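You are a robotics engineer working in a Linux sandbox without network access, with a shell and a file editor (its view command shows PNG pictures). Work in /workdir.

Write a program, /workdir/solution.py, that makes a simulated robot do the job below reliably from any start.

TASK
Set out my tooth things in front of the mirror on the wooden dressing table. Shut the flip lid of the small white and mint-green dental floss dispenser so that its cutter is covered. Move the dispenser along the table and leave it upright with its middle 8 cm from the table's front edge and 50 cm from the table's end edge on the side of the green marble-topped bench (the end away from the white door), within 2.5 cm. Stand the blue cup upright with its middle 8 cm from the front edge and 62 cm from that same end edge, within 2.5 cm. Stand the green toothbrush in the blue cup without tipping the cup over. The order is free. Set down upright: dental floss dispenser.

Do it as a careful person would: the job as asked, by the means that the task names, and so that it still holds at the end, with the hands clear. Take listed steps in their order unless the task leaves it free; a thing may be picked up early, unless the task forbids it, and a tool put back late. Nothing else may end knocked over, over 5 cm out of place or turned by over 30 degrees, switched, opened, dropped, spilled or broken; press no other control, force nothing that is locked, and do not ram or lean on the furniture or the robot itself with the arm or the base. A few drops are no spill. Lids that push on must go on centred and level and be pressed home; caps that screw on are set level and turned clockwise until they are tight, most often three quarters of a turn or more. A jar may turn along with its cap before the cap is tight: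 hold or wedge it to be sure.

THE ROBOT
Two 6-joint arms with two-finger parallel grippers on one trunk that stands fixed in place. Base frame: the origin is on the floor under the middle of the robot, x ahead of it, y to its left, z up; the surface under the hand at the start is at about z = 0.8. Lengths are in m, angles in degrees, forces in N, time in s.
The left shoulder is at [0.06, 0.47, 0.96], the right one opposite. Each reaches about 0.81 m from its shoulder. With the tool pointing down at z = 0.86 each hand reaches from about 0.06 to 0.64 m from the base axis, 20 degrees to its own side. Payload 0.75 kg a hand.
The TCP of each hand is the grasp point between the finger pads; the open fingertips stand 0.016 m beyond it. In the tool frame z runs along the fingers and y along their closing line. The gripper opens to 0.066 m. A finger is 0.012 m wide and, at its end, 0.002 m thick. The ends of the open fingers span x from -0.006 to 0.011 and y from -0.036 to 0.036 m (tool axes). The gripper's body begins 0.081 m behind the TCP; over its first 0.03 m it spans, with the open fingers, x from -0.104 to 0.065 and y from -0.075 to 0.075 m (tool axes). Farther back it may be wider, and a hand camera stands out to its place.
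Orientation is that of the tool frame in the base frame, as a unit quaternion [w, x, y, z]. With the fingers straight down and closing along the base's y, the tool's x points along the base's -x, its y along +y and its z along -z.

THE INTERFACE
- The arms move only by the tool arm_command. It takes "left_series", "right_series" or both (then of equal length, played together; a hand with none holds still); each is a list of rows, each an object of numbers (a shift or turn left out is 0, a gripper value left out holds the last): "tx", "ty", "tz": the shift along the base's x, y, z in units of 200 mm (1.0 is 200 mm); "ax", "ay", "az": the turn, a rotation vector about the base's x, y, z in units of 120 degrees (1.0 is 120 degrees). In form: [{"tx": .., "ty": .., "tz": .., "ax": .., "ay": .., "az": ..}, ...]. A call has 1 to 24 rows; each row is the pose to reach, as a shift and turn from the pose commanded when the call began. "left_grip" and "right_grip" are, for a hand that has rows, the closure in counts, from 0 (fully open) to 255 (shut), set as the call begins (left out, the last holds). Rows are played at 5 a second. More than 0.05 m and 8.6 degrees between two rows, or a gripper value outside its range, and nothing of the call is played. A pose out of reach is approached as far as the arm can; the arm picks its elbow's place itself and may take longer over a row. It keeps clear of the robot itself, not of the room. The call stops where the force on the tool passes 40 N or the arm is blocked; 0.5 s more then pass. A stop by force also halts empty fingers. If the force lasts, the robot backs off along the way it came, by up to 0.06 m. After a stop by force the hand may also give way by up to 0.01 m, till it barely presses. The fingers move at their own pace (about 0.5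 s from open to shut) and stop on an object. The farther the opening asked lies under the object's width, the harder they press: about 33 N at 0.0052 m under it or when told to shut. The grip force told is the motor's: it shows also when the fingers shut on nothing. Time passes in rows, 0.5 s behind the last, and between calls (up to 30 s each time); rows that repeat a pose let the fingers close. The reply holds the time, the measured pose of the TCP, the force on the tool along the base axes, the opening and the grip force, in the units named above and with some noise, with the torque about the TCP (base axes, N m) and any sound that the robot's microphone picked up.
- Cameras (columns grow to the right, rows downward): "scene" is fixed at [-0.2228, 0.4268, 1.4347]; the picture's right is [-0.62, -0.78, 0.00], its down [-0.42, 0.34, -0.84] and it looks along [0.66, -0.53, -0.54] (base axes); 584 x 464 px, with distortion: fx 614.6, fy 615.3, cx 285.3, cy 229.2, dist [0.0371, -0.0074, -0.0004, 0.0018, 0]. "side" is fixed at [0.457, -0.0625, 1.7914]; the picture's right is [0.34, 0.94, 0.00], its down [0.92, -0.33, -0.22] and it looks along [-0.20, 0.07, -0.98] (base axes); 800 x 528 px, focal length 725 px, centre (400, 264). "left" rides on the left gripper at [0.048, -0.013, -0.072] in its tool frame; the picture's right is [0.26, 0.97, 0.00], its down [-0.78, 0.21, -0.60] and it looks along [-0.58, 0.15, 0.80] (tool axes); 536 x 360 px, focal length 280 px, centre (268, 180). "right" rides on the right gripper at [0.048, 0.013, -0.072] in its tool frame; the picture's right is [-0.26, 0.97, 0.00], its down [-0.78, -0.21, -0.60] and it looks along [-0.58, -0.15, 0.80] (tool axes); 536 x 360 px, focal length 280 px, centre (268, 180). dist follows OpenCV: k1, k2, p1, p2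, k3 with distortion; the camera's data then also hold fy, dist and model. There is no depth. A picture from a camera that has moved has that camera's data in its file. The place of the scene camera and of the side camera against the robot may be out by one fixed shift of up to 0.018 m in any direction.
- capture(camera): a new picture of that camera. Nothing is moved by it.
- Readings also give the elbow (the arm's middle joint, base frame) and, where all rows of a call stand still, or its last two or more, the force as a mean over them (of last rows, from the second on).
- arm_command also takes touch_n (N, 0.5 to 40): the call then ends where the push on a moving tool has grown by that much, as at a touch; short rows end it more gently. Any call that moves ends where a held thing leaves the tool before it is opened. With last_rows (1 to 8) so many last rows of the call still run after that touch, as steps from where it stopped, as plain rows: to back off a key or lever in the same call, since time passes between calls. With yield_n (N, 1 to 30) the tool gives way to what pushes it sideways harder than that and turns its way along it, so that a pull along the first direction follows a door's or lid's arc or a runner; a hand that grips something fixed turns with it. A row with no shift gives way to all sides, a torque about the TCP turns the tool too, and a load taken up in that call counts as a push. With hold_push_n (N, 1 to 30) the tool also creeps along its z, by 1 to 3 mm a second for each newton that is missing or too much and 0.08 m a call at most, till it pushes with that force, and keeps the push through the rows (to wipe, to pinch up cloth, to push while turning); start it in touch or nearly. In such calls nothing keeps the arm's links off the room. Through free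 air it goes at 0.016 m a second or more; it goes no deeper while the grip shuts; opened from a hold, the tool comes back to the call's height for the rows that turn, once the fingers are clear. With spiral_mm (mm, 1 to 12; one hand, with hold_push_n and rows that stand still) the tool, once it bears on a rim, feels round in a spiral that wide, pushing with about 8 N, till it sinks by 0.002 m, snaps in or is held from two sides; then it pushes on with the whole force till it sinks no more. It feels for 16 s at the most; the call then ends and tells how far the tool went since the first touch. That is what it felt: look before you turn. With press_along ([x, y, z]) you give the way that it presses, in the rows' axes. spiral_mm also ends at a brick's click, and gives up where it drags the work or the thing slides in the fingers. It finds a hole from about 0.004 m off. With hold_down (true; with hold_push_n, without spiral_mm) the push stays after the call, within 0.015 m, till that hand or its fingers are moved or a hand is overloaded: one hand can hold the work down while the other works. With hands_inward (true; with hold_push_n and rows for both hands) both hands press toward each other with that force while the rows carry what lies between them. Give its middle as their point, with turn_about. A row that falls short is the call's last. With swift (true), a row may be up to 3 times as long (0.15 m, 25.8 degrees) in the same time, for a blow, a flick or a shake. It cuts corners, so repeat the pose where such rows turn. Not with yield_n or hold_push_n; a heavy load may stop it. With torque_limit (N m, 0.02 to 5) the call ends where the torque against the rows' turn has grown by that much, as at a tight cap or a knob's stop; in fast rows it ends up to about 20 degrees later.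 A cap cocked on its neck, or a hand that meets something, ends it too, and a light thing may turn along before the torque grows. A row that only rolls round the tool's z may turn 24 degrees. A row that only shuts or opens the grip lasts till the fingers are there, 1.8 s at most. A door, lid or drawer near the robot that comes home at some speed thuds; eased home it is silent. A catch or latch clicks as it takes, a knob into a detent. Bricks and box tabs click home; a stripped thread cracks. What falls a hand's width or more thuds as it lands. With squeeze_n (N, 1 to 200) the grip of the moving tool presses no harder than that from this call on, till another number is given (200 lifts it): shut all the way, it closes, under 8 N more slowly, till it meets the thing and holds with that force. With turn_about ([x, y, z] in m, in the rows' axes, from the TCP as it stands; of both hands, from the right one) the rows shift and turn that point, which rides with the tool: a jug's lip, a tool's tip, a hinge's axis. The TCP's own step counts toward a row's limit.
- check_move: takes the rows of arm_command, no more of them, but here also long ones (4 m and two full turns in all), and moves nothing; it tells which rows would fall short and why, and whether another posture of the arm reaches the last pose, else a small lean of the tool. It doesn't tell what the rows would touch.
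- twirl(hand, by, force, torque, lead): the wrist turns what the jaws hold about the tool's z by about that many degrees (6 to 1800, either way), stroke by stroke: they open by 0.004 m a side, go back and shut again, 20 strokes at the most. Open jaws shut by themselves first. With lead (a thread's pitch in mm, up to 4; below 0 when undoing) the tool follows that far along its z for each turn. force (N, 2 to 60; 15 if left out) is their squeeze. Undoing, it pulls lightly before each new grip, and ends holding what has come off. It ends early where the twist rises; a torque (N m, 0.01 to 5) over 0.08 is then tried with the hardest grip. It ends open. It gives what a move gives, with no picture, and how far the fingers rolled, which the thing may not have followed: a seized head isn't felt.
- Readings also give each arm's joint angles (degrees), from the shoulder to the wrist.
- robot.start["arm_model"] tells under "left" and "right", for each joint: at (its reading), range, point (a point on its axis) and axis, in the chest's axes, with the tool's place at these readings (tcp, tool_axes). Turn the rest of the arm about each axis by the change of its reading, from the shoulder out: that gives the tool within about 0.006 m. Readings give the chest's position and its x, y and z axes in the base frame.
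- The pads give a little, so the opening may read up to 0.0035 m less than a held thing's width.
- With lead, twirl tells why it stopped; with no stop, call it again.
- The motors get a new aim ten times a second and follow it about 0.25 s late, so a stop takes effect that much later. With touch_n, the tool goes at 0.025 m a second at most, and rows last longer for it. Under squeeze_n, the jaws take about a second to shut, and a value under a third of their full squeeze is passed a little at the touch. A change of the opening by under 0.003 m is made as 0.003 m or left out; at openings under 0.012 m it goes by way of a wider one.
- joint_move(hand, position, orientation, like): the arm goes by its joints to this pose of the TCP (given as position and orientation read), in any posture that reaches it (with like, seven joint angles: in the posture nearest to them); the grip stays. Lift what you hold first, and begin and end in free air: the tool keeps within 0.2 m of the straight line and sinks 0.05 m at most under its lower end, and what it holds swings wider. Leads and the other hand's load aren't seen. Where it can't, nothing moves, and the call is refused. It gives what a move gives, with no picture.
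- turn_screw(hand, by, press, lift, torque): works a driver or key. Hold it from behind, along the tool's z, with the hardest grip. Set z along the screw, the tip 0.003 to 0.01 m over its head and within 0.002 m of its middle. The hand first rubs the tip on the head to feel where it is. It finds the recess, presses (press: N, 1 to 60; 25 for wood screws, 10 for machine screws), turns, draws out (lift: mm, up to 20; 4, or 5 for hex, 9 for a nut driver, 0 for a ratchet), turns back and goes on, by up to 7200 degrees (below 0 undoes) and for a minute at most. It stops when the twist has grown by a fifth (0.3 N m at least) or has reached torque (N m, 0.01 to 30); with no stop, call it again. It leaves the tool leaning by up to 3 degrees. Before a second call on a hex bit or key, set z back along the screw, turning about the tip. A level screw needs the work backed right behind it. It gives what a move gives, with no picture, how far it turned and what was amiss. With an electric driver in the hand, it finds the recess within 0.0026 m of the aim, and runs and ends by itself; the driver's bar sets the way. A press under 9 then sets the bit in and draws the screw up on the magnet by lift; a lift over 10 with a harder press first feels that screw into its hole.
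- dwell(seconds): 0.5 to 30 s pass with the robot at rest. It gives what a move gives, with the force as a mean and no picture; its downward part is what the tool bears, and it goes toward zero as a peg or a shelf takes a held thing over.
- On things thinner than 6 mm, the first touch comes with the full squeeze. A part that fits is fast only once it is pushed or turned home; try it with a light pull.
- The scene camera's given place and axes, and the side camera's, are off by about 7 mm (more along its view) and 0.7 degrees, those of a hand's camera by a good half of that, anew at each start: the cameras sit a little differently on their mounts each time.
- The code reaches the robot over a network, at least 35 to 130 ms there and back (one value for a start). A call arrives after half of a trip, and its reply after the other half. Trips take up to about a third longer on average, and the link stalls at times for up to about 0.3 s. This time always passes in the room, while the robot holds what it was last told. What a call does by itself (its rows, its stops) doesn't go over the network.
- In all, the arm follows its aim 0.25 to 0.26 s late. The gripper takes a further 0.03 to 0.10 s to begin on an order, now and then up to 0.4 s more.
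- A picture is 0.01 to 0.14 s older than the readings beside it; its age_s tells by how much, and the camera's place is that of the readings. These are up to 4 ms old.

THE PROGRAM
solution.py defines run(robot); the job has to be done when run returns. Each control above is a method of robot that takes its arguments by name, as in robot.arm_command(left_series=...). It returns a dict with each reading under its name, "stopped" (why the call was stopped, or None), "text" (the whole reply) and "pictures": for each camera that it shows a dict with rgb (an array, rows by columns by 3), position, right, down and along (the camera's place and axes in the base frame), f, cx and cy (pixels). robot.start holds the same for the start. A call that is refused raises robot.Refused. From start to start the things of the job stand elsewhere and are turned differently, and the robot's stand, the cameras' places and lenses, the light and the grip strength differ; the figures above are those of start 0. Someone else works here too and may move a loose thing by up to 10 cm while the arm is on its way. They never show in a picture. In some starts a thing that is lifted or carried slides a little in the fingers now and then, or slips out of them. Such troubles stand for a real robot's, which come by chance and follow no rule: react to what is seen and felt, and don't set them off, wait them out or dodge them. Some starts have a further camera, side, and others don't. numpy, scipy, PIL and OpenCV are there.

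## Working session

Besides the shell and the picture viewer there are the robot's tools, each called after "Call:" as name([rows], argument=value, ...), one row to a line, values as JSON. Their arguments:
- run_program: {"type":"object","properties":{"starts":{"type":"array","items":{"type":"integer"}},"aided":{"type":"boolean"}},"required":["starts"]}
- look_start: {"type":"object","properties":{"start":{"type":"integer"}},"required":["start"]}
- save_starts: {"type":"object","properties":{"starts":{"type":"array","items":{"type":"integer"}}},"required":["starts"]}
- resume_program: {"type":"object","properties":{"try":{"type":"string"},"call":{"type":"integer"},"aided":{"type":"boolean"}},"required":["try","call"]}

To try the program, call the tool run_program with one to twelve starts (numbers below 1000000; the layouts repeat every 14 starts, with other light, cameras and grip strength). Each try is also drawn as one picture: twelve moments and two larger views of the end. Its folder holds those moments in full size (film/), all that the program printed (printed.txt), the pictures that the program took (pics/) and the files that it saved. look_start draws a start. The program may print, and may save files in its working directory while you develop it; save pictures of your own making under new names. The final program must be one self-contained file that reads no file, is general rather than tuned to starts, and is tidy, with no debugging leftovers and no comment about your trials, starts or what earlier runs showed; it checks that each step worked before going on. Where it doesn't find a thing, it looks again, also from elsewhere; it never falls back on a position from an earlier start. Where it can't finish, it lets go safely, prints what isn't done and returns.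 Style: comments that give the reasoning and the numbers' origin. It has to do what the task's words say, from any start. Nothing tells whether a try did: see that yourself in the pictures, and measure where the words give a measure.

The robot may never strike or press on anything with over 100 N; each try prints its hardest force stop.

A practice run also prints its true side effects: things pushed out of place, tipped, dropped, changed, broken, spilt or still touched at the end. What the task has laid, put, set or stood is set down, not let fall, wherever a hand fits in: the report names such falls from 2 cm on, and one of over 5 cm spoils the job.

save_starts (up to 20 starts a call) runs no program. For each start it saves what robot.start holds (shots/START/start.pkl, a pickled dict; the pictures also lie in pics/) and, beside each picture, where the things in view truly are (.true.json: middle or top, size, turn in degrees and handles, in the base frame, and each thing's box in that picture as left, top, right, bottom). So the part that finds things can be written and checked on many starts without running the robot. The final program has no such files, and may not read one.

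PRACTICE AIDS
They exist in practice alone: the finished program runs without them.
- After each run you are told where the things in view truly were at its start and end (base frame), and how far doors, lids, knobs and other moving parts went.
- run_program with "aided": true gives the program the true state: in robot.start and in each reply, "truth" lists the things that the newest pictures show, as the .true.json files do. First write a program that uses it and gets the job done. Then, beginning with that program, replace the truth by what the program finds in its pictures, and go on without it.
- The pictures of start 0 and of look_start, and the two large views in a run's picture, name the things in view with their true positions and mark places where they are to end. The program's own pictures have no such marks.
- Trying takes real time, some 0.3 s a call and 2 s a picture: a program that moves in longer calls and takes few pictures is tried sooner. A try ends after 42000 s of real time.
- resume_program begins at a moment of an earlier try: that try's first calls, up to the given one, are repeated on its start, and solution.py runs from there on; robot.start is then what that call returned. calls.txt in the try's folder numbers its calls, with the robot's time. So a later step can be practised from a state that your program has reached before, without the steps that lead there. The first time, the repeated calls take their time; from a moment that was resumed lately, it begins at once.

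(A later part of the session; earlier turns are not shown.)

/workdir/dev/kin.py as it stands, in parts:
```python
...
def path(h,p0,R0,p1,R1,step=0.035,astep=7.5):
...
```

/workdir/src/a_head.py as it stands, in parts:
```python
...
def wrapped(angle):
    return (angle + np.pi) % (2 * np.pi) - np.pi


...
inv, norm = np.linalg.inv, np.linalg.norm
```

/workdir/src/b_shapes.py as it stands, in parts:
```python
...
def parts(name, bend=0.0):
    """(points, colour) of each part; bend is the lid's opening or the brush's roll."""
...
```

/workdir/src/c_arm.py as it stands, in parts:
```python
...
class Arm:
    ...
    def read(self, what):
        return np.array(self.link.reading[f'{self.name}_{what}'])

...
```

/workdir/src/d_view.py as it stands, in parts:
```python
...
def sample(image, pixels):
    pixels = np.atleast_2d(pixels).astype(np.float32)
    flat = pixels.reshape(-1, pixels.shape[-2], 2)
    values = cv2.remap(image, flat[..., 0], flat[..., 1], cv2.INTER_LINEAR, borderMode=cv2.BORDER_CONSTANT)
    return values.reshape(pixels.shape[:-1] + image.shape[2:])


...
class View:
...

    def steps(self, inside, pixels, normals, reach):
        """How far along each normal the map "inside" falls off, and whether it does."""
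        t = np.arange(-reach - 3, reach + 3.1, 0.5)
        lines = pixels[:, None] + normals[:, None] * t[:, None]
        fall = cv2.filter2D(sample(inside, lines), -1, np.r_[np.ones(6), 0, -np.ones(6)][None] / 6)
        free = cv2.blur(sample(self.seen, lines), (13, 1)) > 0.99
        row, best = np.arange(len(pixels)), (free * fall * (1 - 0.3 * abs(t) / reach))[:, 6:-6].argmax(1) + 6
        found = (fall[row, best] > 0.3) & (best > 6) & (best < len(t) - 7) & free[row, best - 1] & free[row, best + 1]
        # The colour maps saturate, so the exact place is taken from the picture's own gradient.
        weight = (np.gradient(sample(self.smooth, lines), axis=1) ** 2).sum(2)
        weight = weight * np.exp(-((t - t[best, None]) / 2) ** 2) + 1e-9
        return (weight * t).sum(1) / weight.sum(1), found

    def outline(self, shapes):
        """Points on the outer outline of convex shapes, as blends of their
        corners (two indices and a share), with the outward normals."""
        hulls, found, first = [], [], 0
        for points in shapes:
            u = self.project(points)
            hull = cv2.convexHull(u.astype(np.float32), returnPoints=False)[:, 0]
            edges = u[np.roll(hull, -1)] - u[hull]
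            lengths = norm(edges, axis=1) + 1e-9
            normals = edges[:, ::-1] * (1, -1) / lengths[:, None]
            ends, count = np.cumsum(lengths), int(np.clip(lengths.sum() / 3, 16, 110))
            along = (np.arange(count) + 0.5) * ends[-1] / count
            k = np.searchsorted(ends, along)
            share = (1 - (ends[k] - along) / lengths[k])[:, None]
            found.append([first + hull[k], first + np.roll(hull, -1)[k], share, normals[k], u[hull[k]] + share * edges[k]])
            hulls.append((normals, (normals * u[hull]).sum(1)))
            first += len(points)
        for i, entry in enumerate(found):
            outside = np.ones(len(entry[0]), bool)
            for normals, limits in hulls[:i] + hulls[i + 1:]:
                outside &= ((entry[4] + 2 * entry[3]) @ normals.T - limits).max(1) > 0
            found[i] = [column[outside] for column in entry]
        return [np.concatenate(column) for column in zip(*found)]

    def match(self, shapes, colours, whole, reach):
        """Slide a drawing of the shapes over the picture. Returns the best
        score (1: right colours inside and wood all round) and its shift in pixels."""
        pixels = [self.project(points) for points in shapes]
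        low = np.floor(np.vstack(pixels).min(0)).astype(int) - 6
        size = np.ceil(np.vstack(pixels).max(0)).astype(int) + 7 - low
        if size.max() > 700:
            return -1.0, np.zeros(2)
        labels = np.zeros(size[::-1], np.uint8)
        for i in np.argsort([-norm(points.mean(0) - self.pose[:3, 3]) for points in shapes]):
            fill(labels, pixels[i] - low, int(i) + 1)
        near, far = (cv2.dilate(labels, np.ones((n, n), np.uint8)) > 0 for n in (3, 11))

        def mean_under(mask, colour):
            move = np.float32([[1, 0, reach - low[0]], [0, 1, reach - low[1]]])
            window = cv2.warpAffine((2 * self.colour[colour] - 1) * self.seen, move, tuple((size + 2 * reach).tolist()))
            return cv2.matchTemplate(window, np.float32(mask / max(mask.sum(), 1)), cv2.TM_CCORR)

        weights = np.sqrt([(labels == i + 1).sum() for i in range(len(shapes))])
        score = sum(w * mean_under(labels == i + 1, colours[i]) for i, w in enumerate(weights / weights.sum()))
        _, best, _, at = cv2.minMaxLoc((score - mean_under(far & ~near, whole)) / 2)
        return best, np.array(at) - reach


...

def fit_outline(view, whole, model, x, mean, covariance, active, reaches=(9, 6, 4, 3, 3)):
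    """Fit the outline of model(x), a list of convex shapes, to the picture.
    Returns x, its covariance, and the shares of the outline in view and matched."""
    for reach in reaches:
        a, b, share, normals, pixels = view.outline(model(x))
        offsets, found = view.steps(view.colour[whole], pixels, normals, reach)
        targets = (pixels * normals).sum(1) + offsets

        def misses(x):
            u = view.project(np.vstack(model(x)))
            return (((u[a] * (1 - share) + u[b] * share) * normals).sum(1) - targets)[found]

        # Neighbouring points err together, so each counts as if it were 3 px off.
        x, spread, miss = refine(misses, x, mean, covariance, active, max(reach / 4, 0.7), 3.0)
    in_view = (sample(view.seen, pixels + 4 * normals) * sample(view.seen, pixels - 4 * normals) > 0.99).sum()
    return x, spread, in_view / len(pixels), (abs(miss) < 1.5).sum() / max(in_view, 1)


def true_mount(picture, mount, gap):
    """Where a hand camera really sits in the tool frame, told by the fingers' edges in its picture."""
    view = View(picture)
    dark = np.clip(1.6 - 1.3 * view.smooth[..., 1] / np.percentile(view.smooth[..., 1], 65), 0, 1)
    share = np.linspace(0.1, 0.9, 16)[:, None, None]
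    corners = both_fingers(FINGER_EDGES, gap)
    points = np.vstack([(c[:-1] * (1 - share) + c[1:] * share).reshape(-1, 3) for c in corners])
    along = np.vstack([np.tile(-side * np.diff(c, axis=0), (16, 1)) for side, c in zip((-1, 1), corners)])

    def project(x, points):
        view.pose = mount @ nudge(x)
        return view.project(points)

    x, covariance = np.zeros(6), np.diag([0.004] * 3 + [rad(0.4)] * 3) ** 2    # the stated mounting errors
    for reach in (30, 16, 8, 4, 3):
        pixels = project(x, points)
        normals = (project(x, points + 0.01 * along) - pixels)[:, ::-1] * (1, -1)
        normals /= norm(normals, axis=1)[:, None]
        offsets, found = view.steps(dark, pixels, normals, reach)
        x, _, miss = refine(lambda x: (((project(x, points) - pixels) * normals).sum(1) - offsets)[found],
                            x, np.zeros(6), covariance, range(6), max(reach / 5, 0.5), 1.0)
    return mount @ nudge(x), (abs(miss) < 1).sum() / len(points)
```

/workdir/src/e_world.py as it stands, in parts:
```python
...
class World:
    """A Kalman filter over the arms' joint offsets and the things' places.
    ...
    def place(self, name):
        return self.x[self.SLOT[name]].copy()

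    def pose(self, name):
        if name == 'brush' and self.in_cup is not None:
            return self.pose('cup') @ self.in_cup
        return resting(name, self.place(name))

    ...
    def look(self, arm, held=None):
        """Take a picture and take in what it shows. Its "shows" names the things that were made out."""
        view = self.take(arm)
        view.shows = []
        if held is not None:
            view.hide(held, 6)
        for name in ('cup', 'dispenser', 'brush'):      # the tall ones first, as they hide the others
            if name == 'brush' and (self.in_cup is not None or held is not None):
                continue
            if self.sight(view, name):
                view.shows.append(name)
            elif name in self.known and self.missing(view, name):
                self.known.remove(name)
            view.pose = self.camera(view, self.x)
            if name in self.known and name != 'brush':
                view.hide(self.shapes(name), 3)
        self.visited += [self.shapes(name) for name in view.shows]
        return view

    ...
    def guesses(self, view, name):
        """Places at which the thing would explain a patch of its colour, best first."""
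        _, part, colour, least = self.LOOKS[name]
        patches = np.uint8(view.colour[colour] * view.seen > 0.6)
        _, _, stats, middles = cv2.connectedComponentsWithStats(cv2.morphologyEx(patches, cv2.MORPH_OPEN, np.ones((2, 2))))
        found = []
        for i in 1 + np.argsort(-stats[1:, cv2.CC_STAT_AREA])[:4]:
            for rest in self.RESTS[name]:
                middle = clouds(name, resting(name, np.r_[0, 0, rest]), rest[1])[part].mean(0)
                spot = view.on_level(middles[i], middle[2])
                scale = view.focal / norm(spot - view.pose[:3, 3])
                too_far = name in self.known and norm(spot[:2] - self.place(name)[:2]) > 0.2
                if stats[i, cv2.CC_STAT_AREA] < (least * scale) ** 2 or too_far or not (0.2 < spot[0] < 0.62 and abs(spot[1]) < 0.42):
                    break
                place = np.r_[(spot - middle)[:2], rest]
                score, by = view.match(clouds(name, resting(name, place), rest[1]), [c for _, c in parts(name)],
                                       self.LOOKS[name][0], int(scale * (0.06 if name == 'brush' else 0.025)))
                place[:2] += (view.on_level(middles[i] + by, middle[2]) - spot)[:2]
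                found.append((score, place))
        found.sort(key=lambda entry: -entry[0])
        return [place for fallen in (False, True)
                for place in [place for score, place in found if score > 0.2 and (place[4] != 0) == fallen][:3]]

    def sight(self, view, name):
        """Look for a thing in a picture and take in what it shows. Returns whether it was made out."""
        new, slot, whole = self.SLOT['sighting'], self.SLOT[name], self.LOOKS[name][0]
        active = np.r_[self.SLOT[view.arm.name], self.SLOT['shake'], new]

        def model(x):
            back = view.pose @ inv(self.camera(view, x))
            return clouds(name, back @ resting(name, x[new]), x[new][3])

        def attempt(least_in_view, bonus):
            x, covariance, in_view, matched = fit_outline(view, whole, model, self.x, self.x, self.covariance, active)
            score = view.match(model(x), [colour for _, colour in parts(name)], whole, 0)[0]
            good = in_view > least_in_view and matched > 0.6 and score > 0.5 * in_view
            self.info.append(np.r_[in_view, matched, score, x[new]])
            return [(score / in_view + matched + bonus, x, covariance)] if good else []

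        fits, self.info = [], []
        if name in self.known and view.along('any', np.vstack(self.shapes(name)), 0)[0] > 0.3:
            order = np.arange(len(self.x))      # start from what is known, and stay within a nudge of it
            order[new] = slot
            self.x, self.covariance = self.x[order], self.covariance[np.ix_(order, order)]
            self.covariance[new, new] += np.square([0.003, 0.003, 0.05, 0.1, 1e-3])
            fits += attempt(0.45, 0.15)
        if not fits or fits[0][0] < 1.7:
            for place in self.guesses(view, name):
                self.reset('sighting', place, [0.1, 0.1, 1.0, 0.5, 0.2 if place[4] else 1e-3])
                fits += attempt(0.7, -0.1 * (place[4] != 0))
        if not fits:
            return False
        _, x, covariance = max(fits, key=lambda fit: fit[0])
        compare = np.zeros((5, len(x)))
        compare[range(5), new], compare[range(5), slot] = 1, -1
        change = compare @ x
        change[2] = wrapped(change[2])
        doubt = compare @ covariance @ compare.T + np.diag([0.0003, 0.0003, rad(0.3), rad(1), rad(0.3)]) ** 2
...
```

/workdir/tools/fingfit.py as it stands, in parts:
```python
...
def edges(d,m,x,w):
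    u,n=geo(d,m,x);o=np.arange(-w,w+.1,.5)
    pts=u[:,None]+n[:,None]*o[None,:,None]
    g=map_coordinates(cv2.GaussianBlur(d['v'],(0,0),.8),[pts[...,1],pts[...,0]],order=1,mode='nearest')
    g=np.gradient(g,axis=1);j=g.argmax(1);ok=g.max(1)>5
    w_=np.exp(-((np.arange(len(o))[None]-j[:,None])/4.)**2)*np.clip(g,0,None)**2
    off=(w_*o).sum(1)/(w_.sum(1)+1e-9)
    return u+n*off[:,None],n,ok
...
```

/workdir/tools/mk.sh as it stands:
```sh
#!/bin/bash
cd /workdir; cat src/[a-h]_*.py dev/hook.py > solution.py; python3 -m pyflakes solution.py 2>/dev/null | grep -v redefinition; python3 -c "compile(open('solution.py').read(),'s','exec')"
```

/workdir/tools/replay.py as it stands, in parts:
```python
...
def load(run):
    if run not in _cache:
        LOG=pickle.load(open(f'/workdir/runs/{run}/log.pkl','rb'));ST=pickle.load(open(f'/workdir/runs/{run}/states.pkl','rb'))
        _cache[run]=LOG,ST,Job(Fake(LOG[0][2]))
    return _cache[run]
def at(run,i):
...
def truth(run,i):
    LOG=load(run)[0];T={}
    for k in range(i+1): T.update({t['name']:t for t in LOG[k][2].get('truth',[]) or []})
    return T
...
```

View /workdir/view/a.png

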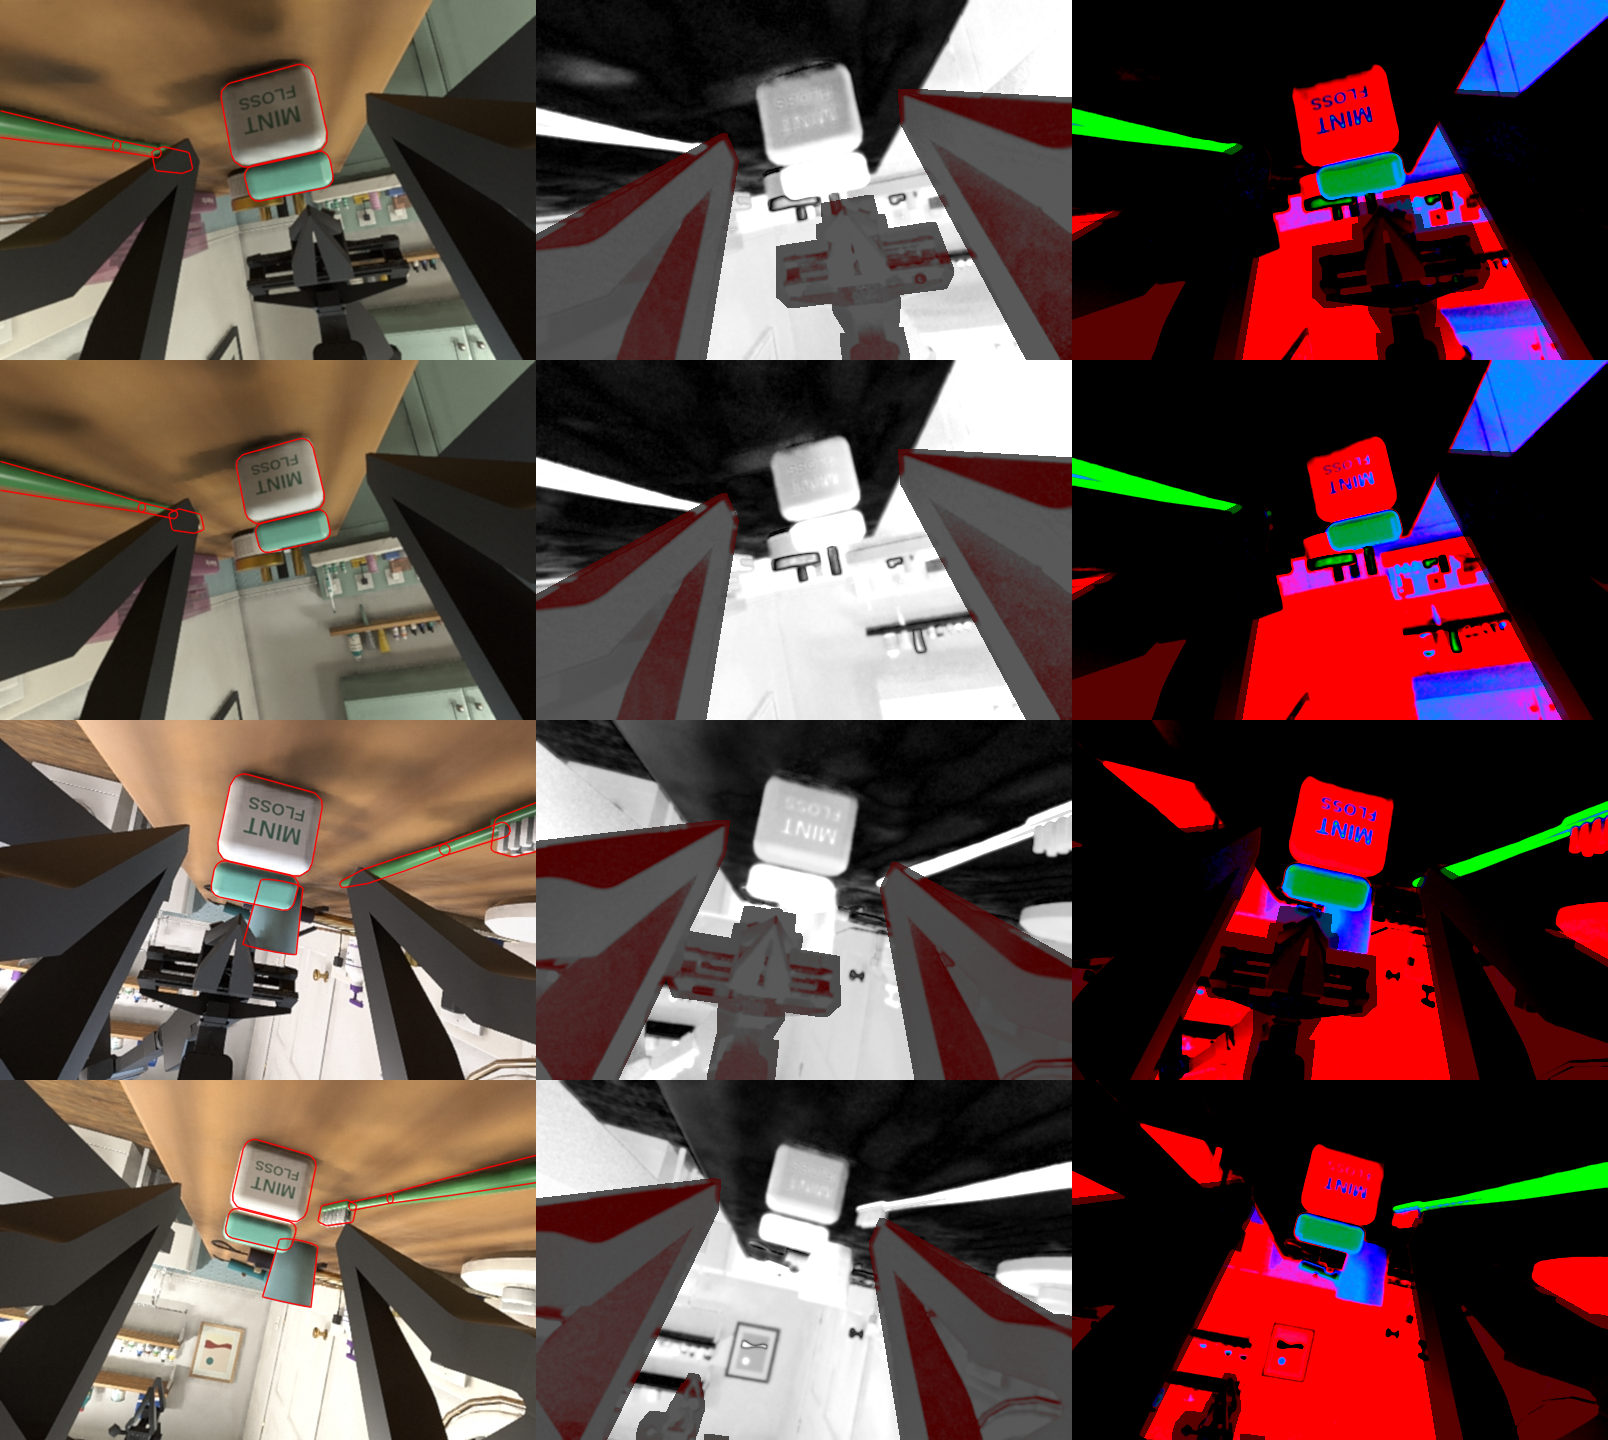

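```bash
cd /workdir; python3 - <<'EOF'
import sys;sys.path.insert(0,'tools');from ed import *
cut('d_view','    def steps(','        free = ','''    def steps(self, insides, part, pixels, normals, reach):
        """How far along each normal an edge lies, and whether there is one.
        insides[part] lists the maps of which one should fall off at that part's edge."""
        t = np.arange(-reach - 3, reach + 3.1, 0.5)
        lines = pixels[:, None] + normals[:, None] * t[:, None]
        row, kernel = np.arange(len(pixels)), np.r_[np.ones(6), 0, -np.ones(6)][None] / 6
        fall = np.max([[cv2.filter2D(sample(inside, lines), -1, kernel) for inside in maps] for maps in insides], axis=1)[part, row]
''')
sub('d_view',"        row, best = np.arange(len(pixels)), (free * fall","        best = (free * fall")
sub('d_view',"corners (two indices and a share), with the outward normals.","corners (two indices and a share), with the outward normals, pixels and shapes' numbers.")
sub('d_view',"found.append([first + hull[k], first + np.roll(hull, -1)[k], share, normals[k], u[hull[k]] + share * edges[k]])",
 "found.append([first + hull[k], first + np.roll(hull, -1)[k], share, normals[k],\n                          u[hull[k]] + share * edges[k], np.full(count, len(found))])")
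sub('d_view',"def fit_outline(view, whole, model,","def fit_outline(view, colours, whole, model,")
sub('d_view',"""        a, b, share, normals, pixels = view.outline(model(x))
        offsets, found = view.steps(view.colour[whole], pixels, normals, reach)
""","""        a, b, share, normals, pixels, part = view.outline(model(x))
        offsets, found = view.steps([(view.colour[whole], view.colour[own]) for own in colours], part, pixels, normals, reach)
""")
sub('d_view',"view.steps(dark, pixels,","view.steps([[dark]], 0, pixels,")
sub('e_world',"fit_outline(view, whole, model,","fit_outline(view, colours, whole, model,")
sub('e_world',"view.match(model(x), [colour for _, colour in parts(name)], whole, 0)","view.match(model(x), colours, whole, 0)")
sub('e_world',"        active = np.r_[self.SLOT[view.arm.name]","        colours = [colour for _, colour in parts(name)]\n        active = np.r_[self.SLOT[view.arm.name]")
EOF
python3 tools/replay.py 012_start0 79 92 012_start2 71 012_start11 67 2>&1 | grep -A2 disp.*True
cat > tools/reg.py <<'EOF'
# regression over all looks of runs: reg.py RUN...
import sys;sys.argv,runs=sys.argv[:1],sys.argv[1:]
from multiprocessing import Pool
exec(open('/workdir/tools/replay.py').read().split("if __name__")[0])
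cv2.setNumThreads(1)
N={'cup':'rinse cup','dispenser':'dental floss box','brush':'toothbrush'}
def one(run):
    LOG,ST,_=load(run);out=[];stat=[]
    for i in sorted(ST)[:int(__import__('os').environ.get('N',999))]:
        if ST[i]['holding']: continue
        job,W,arm=at(run,i);T=truth(run,i);before={n:W.place(n) for n in W.known};infos={}
        _s=World.sight
        def sight(self,view,name):
            r=_s(self,view,name);infos[name]=(np.array(self.info),getattr(self,'chi',0));return r
        World.sight=sight;v=W.look(arm);World.sight=_s
        for n in N:
            t=T.get(N[n]);
            if t is None or n not in infos: continue
            err=lambda p:(norm(p[:2]-t['centre'][:2])*1000,abs(np.degrees(wrapped(p[2]-rad(t['yaw']))))*(n!='cup'))
            inf,chi=infos[n];ok_before=n in before and err(before[n])[0]<15
            if n in v.shows:
                e=err(W.place(n))
                if e[0]>20 or e[1]>10 or abs(W.place(n)[4])>.1: out.append(f'{run} {i} {n} WRONG {np.array(e)} {W.place(n)} {inf[:3,:3].tolist() and inf[:3,:3].ravel()}')
                elif ok_before and chi>=25: out.append(f'{run} {i} {n} unmerged chi {chi:.0f} {(W.place(n)-before[n])*[1e3,1e3,57,57,57]} {inf[0,:3]}')
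                stat.append((n,1))
            else:
                if ok_before and n not in W.known: out.append(f'{run} {i} {n} FALSE MISSING')
                elif ok_before and len(inf) and inf[0,0]>.7 and norm(v.pose[:3,3]-W.pose(n)[:3,3])<.3: out.append(f'{run} {i} {n} unseen {inf[0,:3]}')
                elif not ok_before and n in W.known and n in before and len(inf) and inf[0,0]>.5: out.append(f'{run} {i} {n} not noticed moved {inf[0,:3]}')
    return out,len(stat)
with Pool(min(len(runs),__import__('os').cpu_count())) as p:
    for (o,n),r in zip(p.map(one,runs),runs): print(r,n,'sightings',*['\n  '+x for x in o])
EOF
nproc; time N=30 OMP_NUM_THREADS=1 python3 tools/reg.py 012_start{0,2,5,11}
```

```text
79 dispenser True [[ 1.    0.81  0.59  0.34  0.16 -0.01  1.89 -0.  ]
 [ 1.    0.64  0.52  0.34  0.16  3.39  0.3  -0.  ]
 [ 0.89  0.61  0.5   0.34  0.16  3.36  0.72 -0.  ]]
--
92 dispenser True [[ 1.    0.85  0.63  0.33  0.16 -0.01  1.94 -0.  ]
 [ 1.    0.69  0.56  0.34  0.16  3.28  0.32 -0.  ]
 [ 1.    0.79  0.48  0.34  0.16  3.28  1.61 -0.  ]]
--
71 dispenser True [[ 0.8   0.72  0.57  0.35  0.15  3.14  1.94 -0.  ]
 [ 0.84  0.59  0.53  0.35  0.16 -0.3   0.51 -0.  ]
 [ 0.84  0.6   0.53  0.35  0.16  5.97  0.5  -0.  ]]
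--
67 dispenser True [[0.9  0.96 0.71 0.35 0.06 3.14 1.95 0.  ]]
67 brush True [[ 0.5   0.8   0.28  0.44  0.09  4.31  0.04 -0.  ]
 [ 0.51  0.82  0.28  0.44  0.09  4.28 -0.19 -0.  ]
2
012_start0 45 sightings 
  012_start0 7 brush unseen [0.82 0.6  0.35]
012_start2 52 sightings
012_start5 46 sightings 
  012_start5 43 cup unseen [1.   0.83 0.31] 
  012_start5 45 cup unseen [1.   0.85 0.25] 
  012_start5 86 dispenser unseen [0.97 0.75 0.48]
012_start11 39 sightings 
  012_start11 9 dispenser unseen [1.   0.19 0.16] 
  012_start11 26 dispenser FALSE MISSING
real	0m41.904s
user	1m10.824s
sys	0m0.365s
```

```bash
cd /workdir; python3 tools/replay.py 012_start5 43 86 012_start11 9 26 2>&1 | cut -c1-150
```

```text
43 cup False [[ 1.    0.83  0.31  0.43 -0.15  0.    0.    0.  ]
 [ 1.    0.46  0.25  0.43 -0.14  0.    0.   -0.  ]
 [ 1.    0.42  0.26  0.59 -0.29  2.97  0.    1.57]]
43 dispenser True [[ 0.52  1.    0.45  0.35 -0.1   4.11  1.93 -0.  ]]
43 brush False []
['dispenser'] {'dispenser', 'brush', 'cup'}
86 cup False []
86 dispenser False [[ 0.97  0.75  0.48  0.35  0.11  3.14  1.91 -0.  ]
 [ 0.97  0.74  0.46  0.35  0.11  3.15  1.76 -0.  ]
 [ 0.99  0.64  0.46  0.34  0.11  2.94  0.21 -0.  ]]
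86 brush True [[ 1.    0.87  0.73  0.43  0.14  4.77  0.06 -0.  ]]
['brush'] {'dispenser', 'brush', 'cup'}
9 cup False [[ 0.29  1.04  0.16  0.44 -0.25  3.26  0.    1.57]
 [ 0.31  1.04  0.15  0.42 -0.16  0.26  0.    1.44]]
9 dispenser False [[ 1.    0.19  0.16  0.4   0.02  1.17  1.92 -0.  ]
 [ 1.    0.22  0.09  0.41  0.02  0.52  1.87 -0.  ]]
9 brush True [[0.65 1.01 0.64 0.44 0.08 4.31 0.06 0.  ]]
['brush'] {'dispenser', 'brush', 'cup'}
26 cup False [[ 0.46  0.08  0.18  0.43 -0.19  0.    0.   -0.  ]
 [ 0.52  1.02  0.61  0.45 -0.19  0.    0.   -0.  ]
 [ 0.68  0.47  0.51  0.41 -0.18  1.43  0.    1.36]]
26 dispenser False [[ 0.31  0.36  0.21  0.32 -0.07  1.64  2.   -0.  ]]
26 brush True [[1.   1.   0.86 0.44 0.09 4.38 0.07 0.  ]]
['brush'] {'brush', 'cup'}
```

View /workdir/view/a.png

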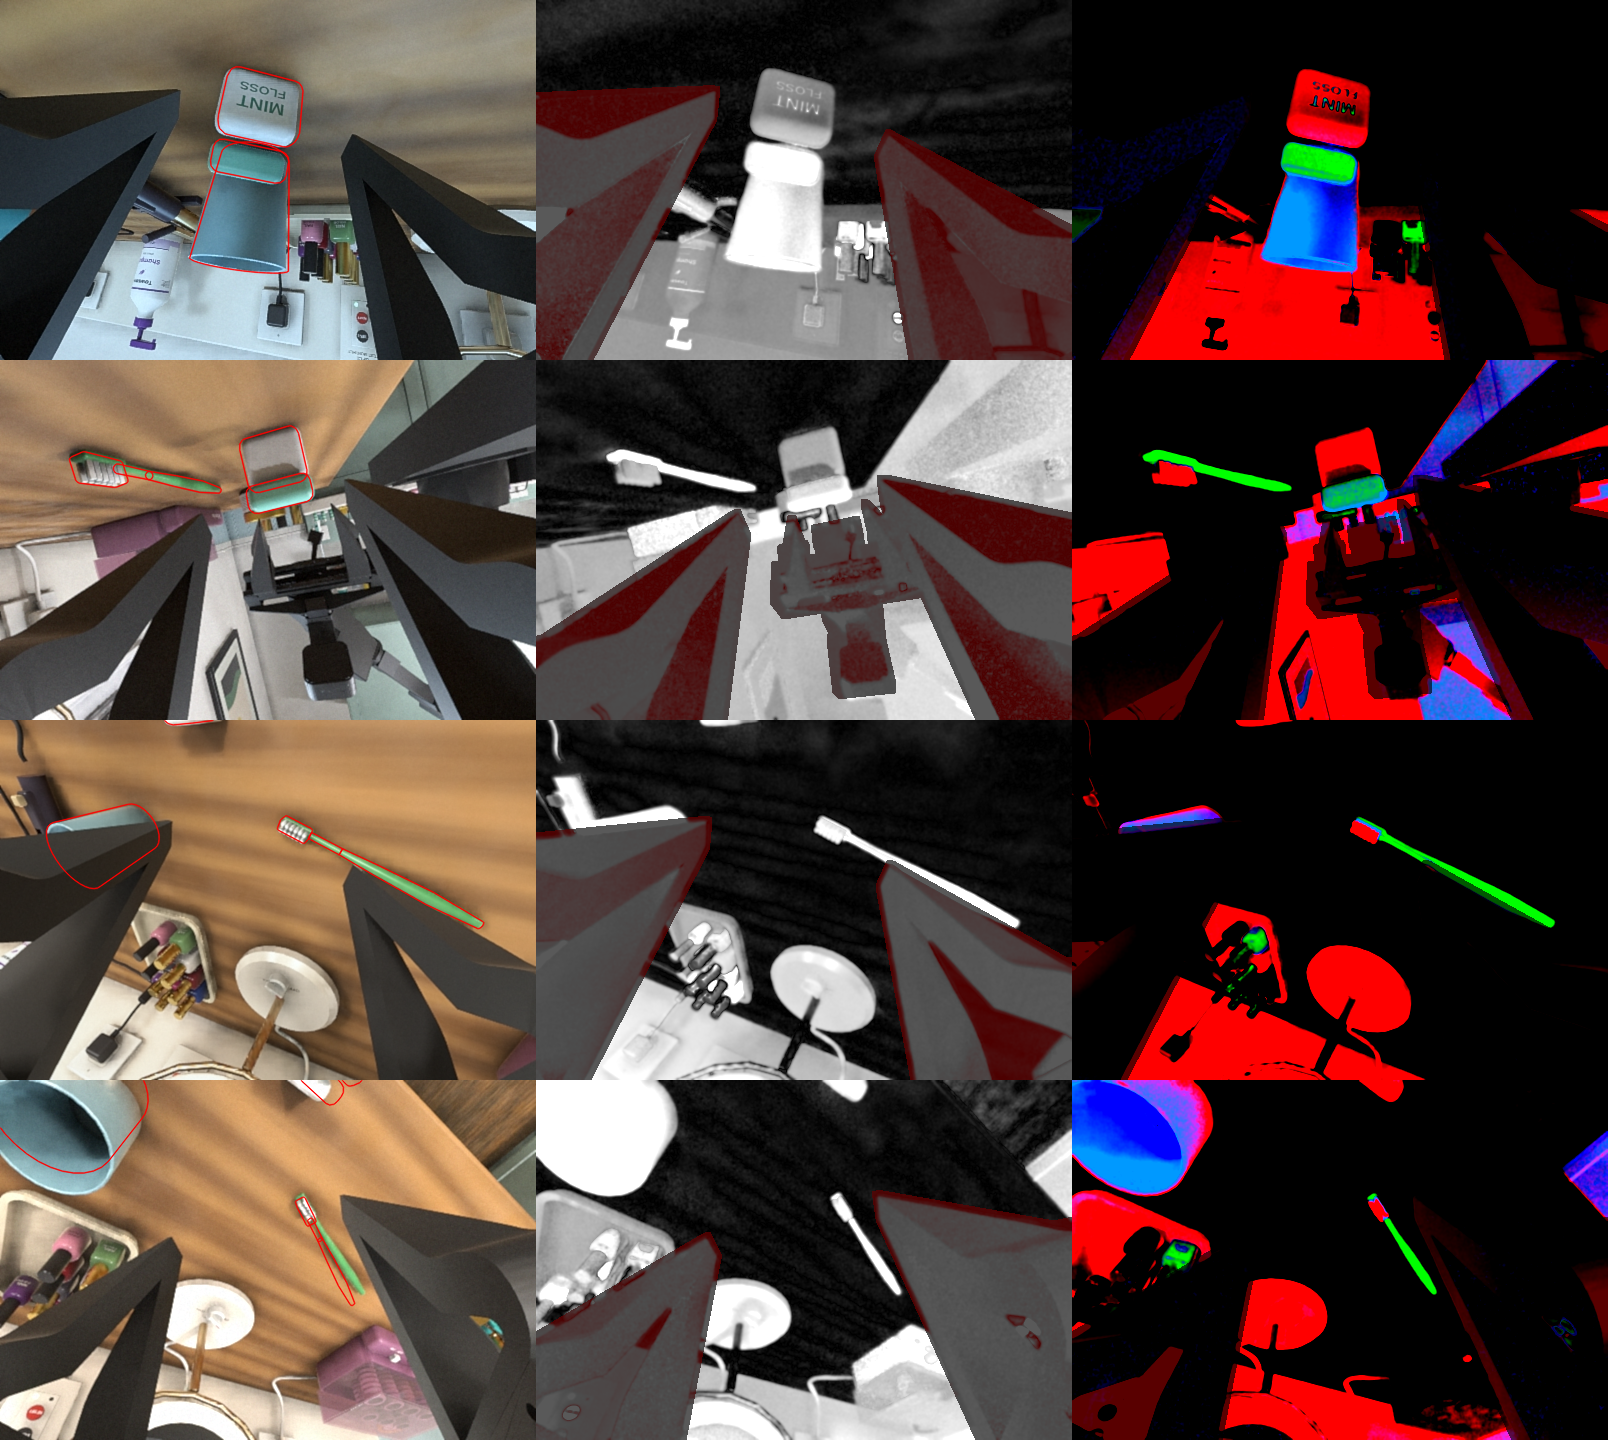

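```bash
cd /workdir; python3 - <<'EOF'
import sys;sys.path.insert(0,'tools');from ed import *
sub('d_view','def match(self, shapes, colours, whole, reach):','def match(self, shapes, colours, reach):')
sub('d_view','(1: right colours inside and wood all round)','(1: each part has its colour, and nothing round it has)')
cut('d_view','        near, far = (cv2','        return best,','''        near = cv2.dilate(labels, np.ones((3, 3), np.uint8)) > 0
        move = np.float32([[1, 0, reach - low[0]], [0, 1, reach - low[1]]])
        score, total = 0, 1e-6
        for i, colour in enumerate(colours):
            inside = np.uint8(labels == i + 1)
            ring = cv2.dilate(inside, np.ones((11, 11), np.uint8)) * ~near
            pattern = np.float32(inside / max(inside.sum(), 1) - ring / max(ring.sum(), 1))
            window = cv2.warpAffine((self.colour[colour] - 0.5) * self.seen, move, tuple((size + 2 * reach).tolist()))
            score += np.sqrt(inside.sum()) * cv2.matchTemplate(window, pattern, cv2.TM_CCORR)
            total += np.sqrt(inside.sum())
        _, best, _, at = cv2.minMaxLoc(score / total)
''')
sub('e_world','''[c for _, c in parts(name)],
                                       self.LOOKS[name][0], int(''','''[c for _, c in parts(name)],
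                                       int(''')
sub('e_world','view.match(model(x), colours, whole, 0)','view.match(model(x), colours, 0)')
sub('e_world','''        for name in ('cup', 'dispenser', 'brush'):      # the tall ones first, as they hide the others
''','''        tall = sorted(('cup', 'dispenser'), key=lambda name: norm(self.pose(name)[:2, 3] - view.pose[:2, 3]))
        for name in tall + ['brush']:       # each may hide those after it
''')
EOF
time N=30 OMP_NUM_THREADS=1 python3 tools/reg.py 012_start{0,2,5,11};  python3 tools/replay.py 012_start0 79 92 012_start2 71 012_start5 43 86 2>&1 | grep -A2 disp.*True
```

```text
012_start0 48 sightings 
  012_start0 5 brush WRONG [ 81.59 179.39] [0.44 0.06 4.9  0.   0.  ] [0.69 0.47 0.39 0.9  0.64 0.47 0.8  0.43 0.39] 
  012_start0 7 brush WRONG [ 68.22 179.2 ] [0.44 0.07 4.87 0.   0.  ] [0.77 0.63 0.39 0.72 0.61 0.37 0.83 0.6  0.41]
012_start2 55 sightings
012_start5 53 sightings
012_start11 42 sightings 
  012_start11 7 dispenser unseen [1.   0.47 0.36] 
  012_start11 9 dispenser unseen [1.   0.19 0.25] 
  012_start11 26 dispenser FALSE MISSING 
  012_start11 30 dispenser unseen [1.   0.32 0.41]
79 dispenser True [[ 1.    0.81  0.83  0.34  0.16 -0.01  1.89 -0.  ]]
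79 cup False []
79 brush False [[ 0.22  0.84 -1.    0.43  0.15  1.81  0.    0.  ]
--
92 dispenser True [[ 1.    0.85  0.89  0.33  0.16 -0.01  1.94 -0.  ]]
92 brush False [[ 0.23  1.    0.2   0.43  0.14  1.77  0.    0.  ]
 [ 0.23  1.    0.2   0.43  0.14  1.77  0.   -0.  ]
--
71 dispenser True [[ 1.    0.76  0.79  0.35  0.16  3.14  1.86 -0.  ]
 [ 0.91  0.65  0.75  0.35  0.16  3.16  0.76  0.  ]
 [ 0.91  0.67  0.74  0.35  0.16  3.15  1.23  0.  ]]
--
43 dispenser True [[ 1.    1.    0.76  0.35 -0.1   4.12  1.88 -0.  ]]
43 cup True [[ 0.68  0.97  0.68  0.43 -0.15  0.    0.    0.  ]]
43 brush False []
--
86 dispenser True [[ 0.97  0.75  0.69  0.35  0.11  3.14  1.91 -0.  ]
 [ 0.97  0.74  0.67  0.35  0.11  3.15  1.76 -0.  ]
 [ 1.    0.63  0.67  0.35  0.1   2.95  0.21 -0.  ]]
real	0m31.633s
user	0m53.813s
sys	0m0.327s
```

```bash
cd /workdir; python3 tools/replay.py 012_start0 5 7 012_start11 7 30 2>&1 | cut -c1-150
```

```text
5 cup True [[ 0.69  0.96  0.68  0.38 -0.09  0.    0.   -0.  ]]
5 dispenser True [[ 1.    1.    0.98  0.38  0.01  1.15  1.93 -0.  ]
 [ 1.    1.    0.98  0.38  0.01  1.15  1.93 -0.  ]
 [ 1.    0.68  0.68  0.38  0.01  1.15  1.2  -0.  ]]
5 brush True [[ 0.69  0.47  0.39  0.44  0.1   4.87  0.    0.  ]
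 [ 0.9   0.64  0.47  0.44  0.06  4.9   0.    0.  ]
 [ 0.8   0.43  0.39  0.44  0.08  1.79 -0.3  -0.  ]]
['cup', 'dispenser', 'brush'] {'brush', 'dispenser', 'cup'}
7 dispenser True [[1.   1.   0.92 0.38 0.01 1.13 1.85 0.  ]]
7 cup True [[ 0.73  0.93  0.78  0.37 -0.08  0.    0.   -0.  ]]
7 brush True [[0.77 0.63 0.39 0.44 0.07 4.87 0.   0.  ]
 [0.72 0.61 0.37 0.43 0.08 4.87 0.   0.  ]
 [0.83 0.6  0.41 0.44 0.07 4.87 0.   0.  ]]
['dispenser', 'cup', 'brush'] {'brush', 'dispenser', 'cup'}
7 dispenser False [[ 1.    0.47  0.36  0.51 -0.26  1.17  0.9   0.  ]
 [ 1.    0.48  0.36  0.51 -0.26  1.22  0.87  0.  ]
 [ 1.    0.5   0.36  0.51 -0.26  1.03  0.94  0.  ]]
7 cup True [[ 1.    0.85  0.89  0.42 -0.19  0.    0.   -0.  ]]
7 brush True [[1.   0.95 0.84 0.44 0.08 4.29 0.06 0.  ]]
['cup', 'brush'] {'brush', 'dispenser', 'cup'}
30 dispenser False [[ 1.    0.32  0.41  0.42 -0.19  1.61  0.1  -0.  ]
 [ 0.97  0.35  0.43  0.42 -0.19  4.72  0.07 -0.  ]
 [ 1.    0.32  0.44  0.42 -0.19  1.93  0.11 -0.  ]]
30 cup True [[ 0.46  1.    0.38  0.44 -0.19  0.    0.   -0.  ]]
30 brush False [[0.31 1.   0.35 0.44 0.09 4.34 0.07 0.  ]]
['cup'] {'brush', 'dispenser', 'cup'}
```

View /workdir/view/a.png

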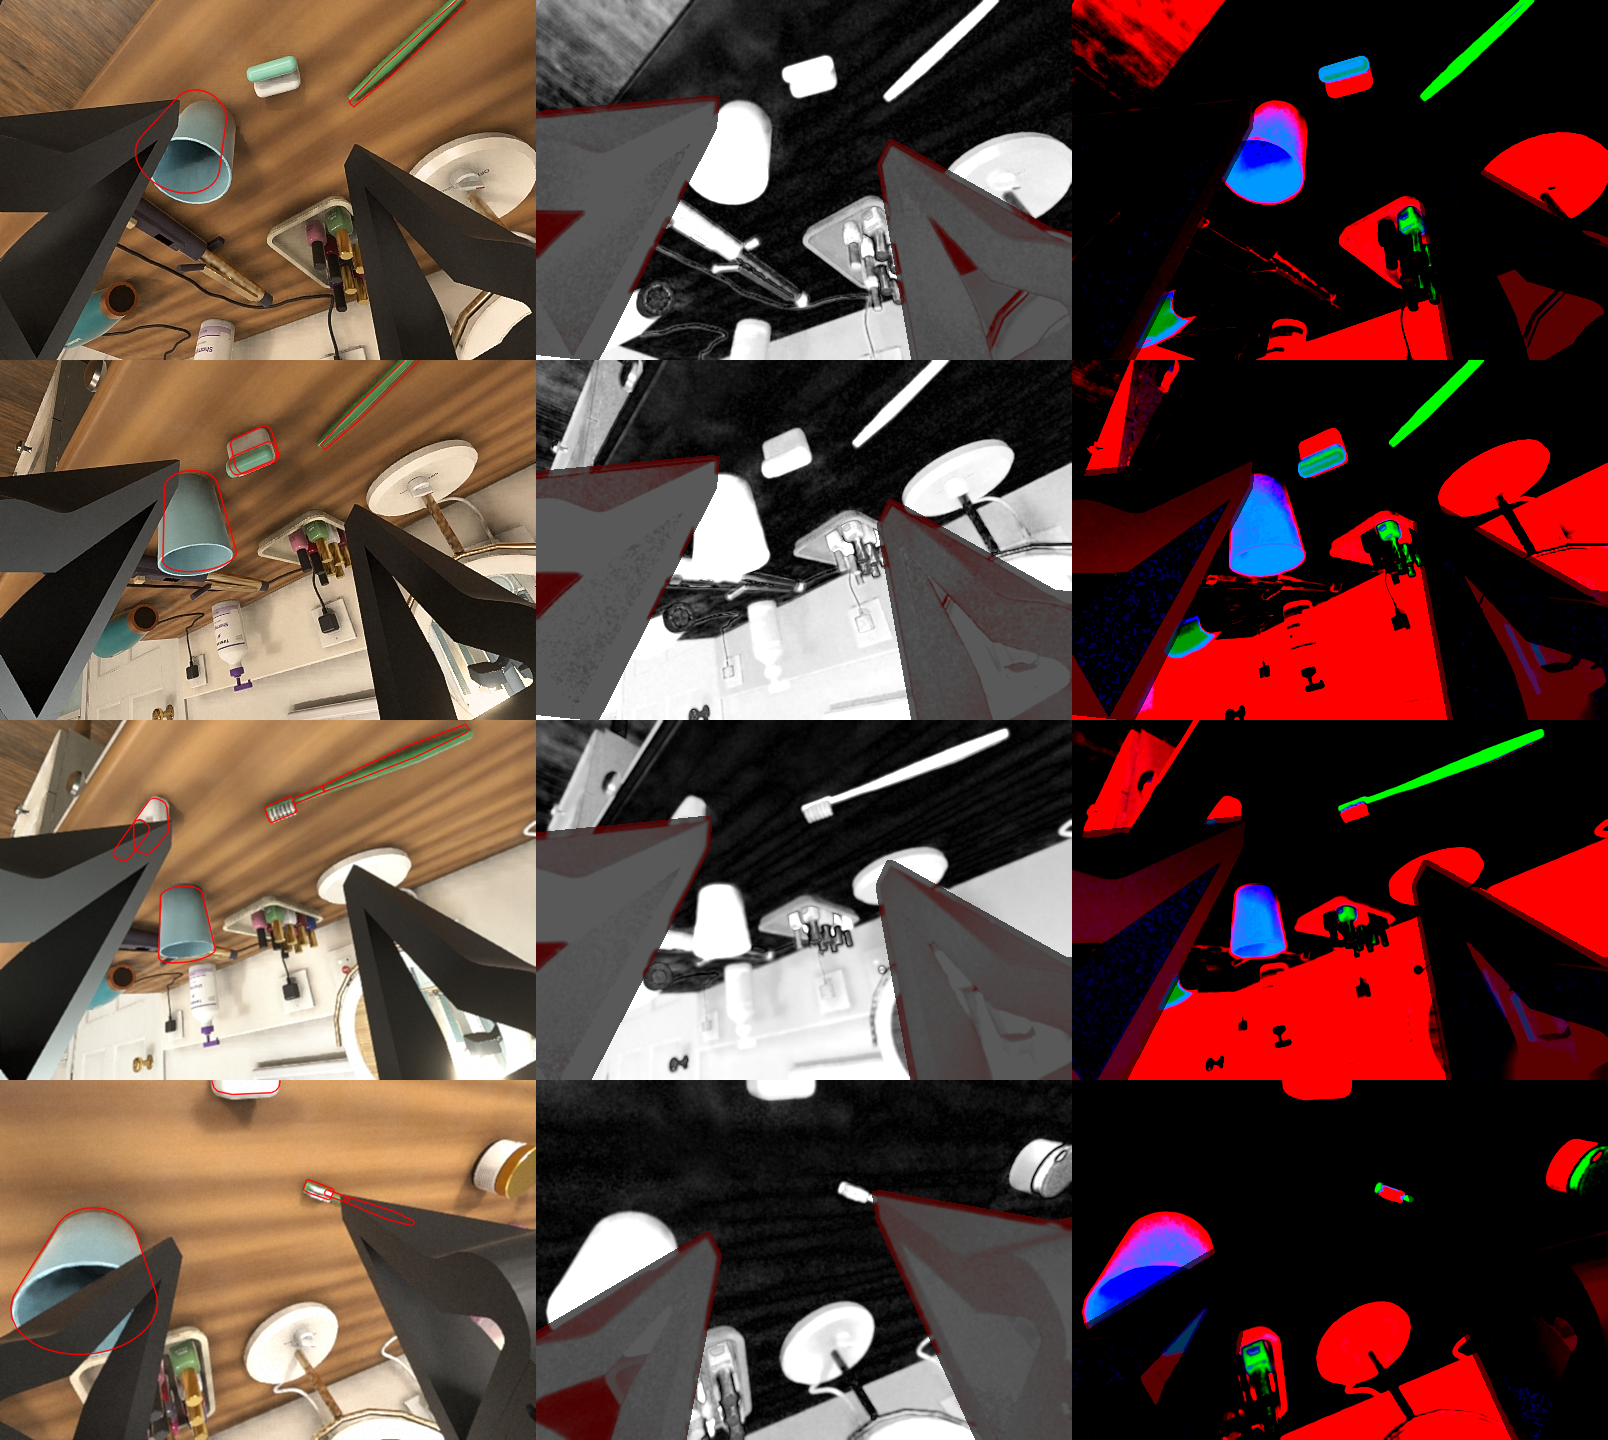

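```bash
cd /workdir; python3 - <<'EOF'
import sys;sys.path.insert(0,'tools');from ed import *
sub('e_world','def attempt(least_in_view, bonus):','def attempt(least, bonus):')
sub('e_world','good = in_view > least_in_view and matched > 0.6 and score > 0.5 * in_view','good = in_view > least[0] and matched > least[1] and score > least[2] * in_view')
sub('e_world','attempt(0.45, 0.15)','attempt((0.45, 0.6, 0.5), 0.15)')
sub('e_world','attempt(0.7, -0.1','attempt((0.7, 0.72, 0.62), -0.1')
EOF
bash tools/mk.sh
```

```text
(no output)
```

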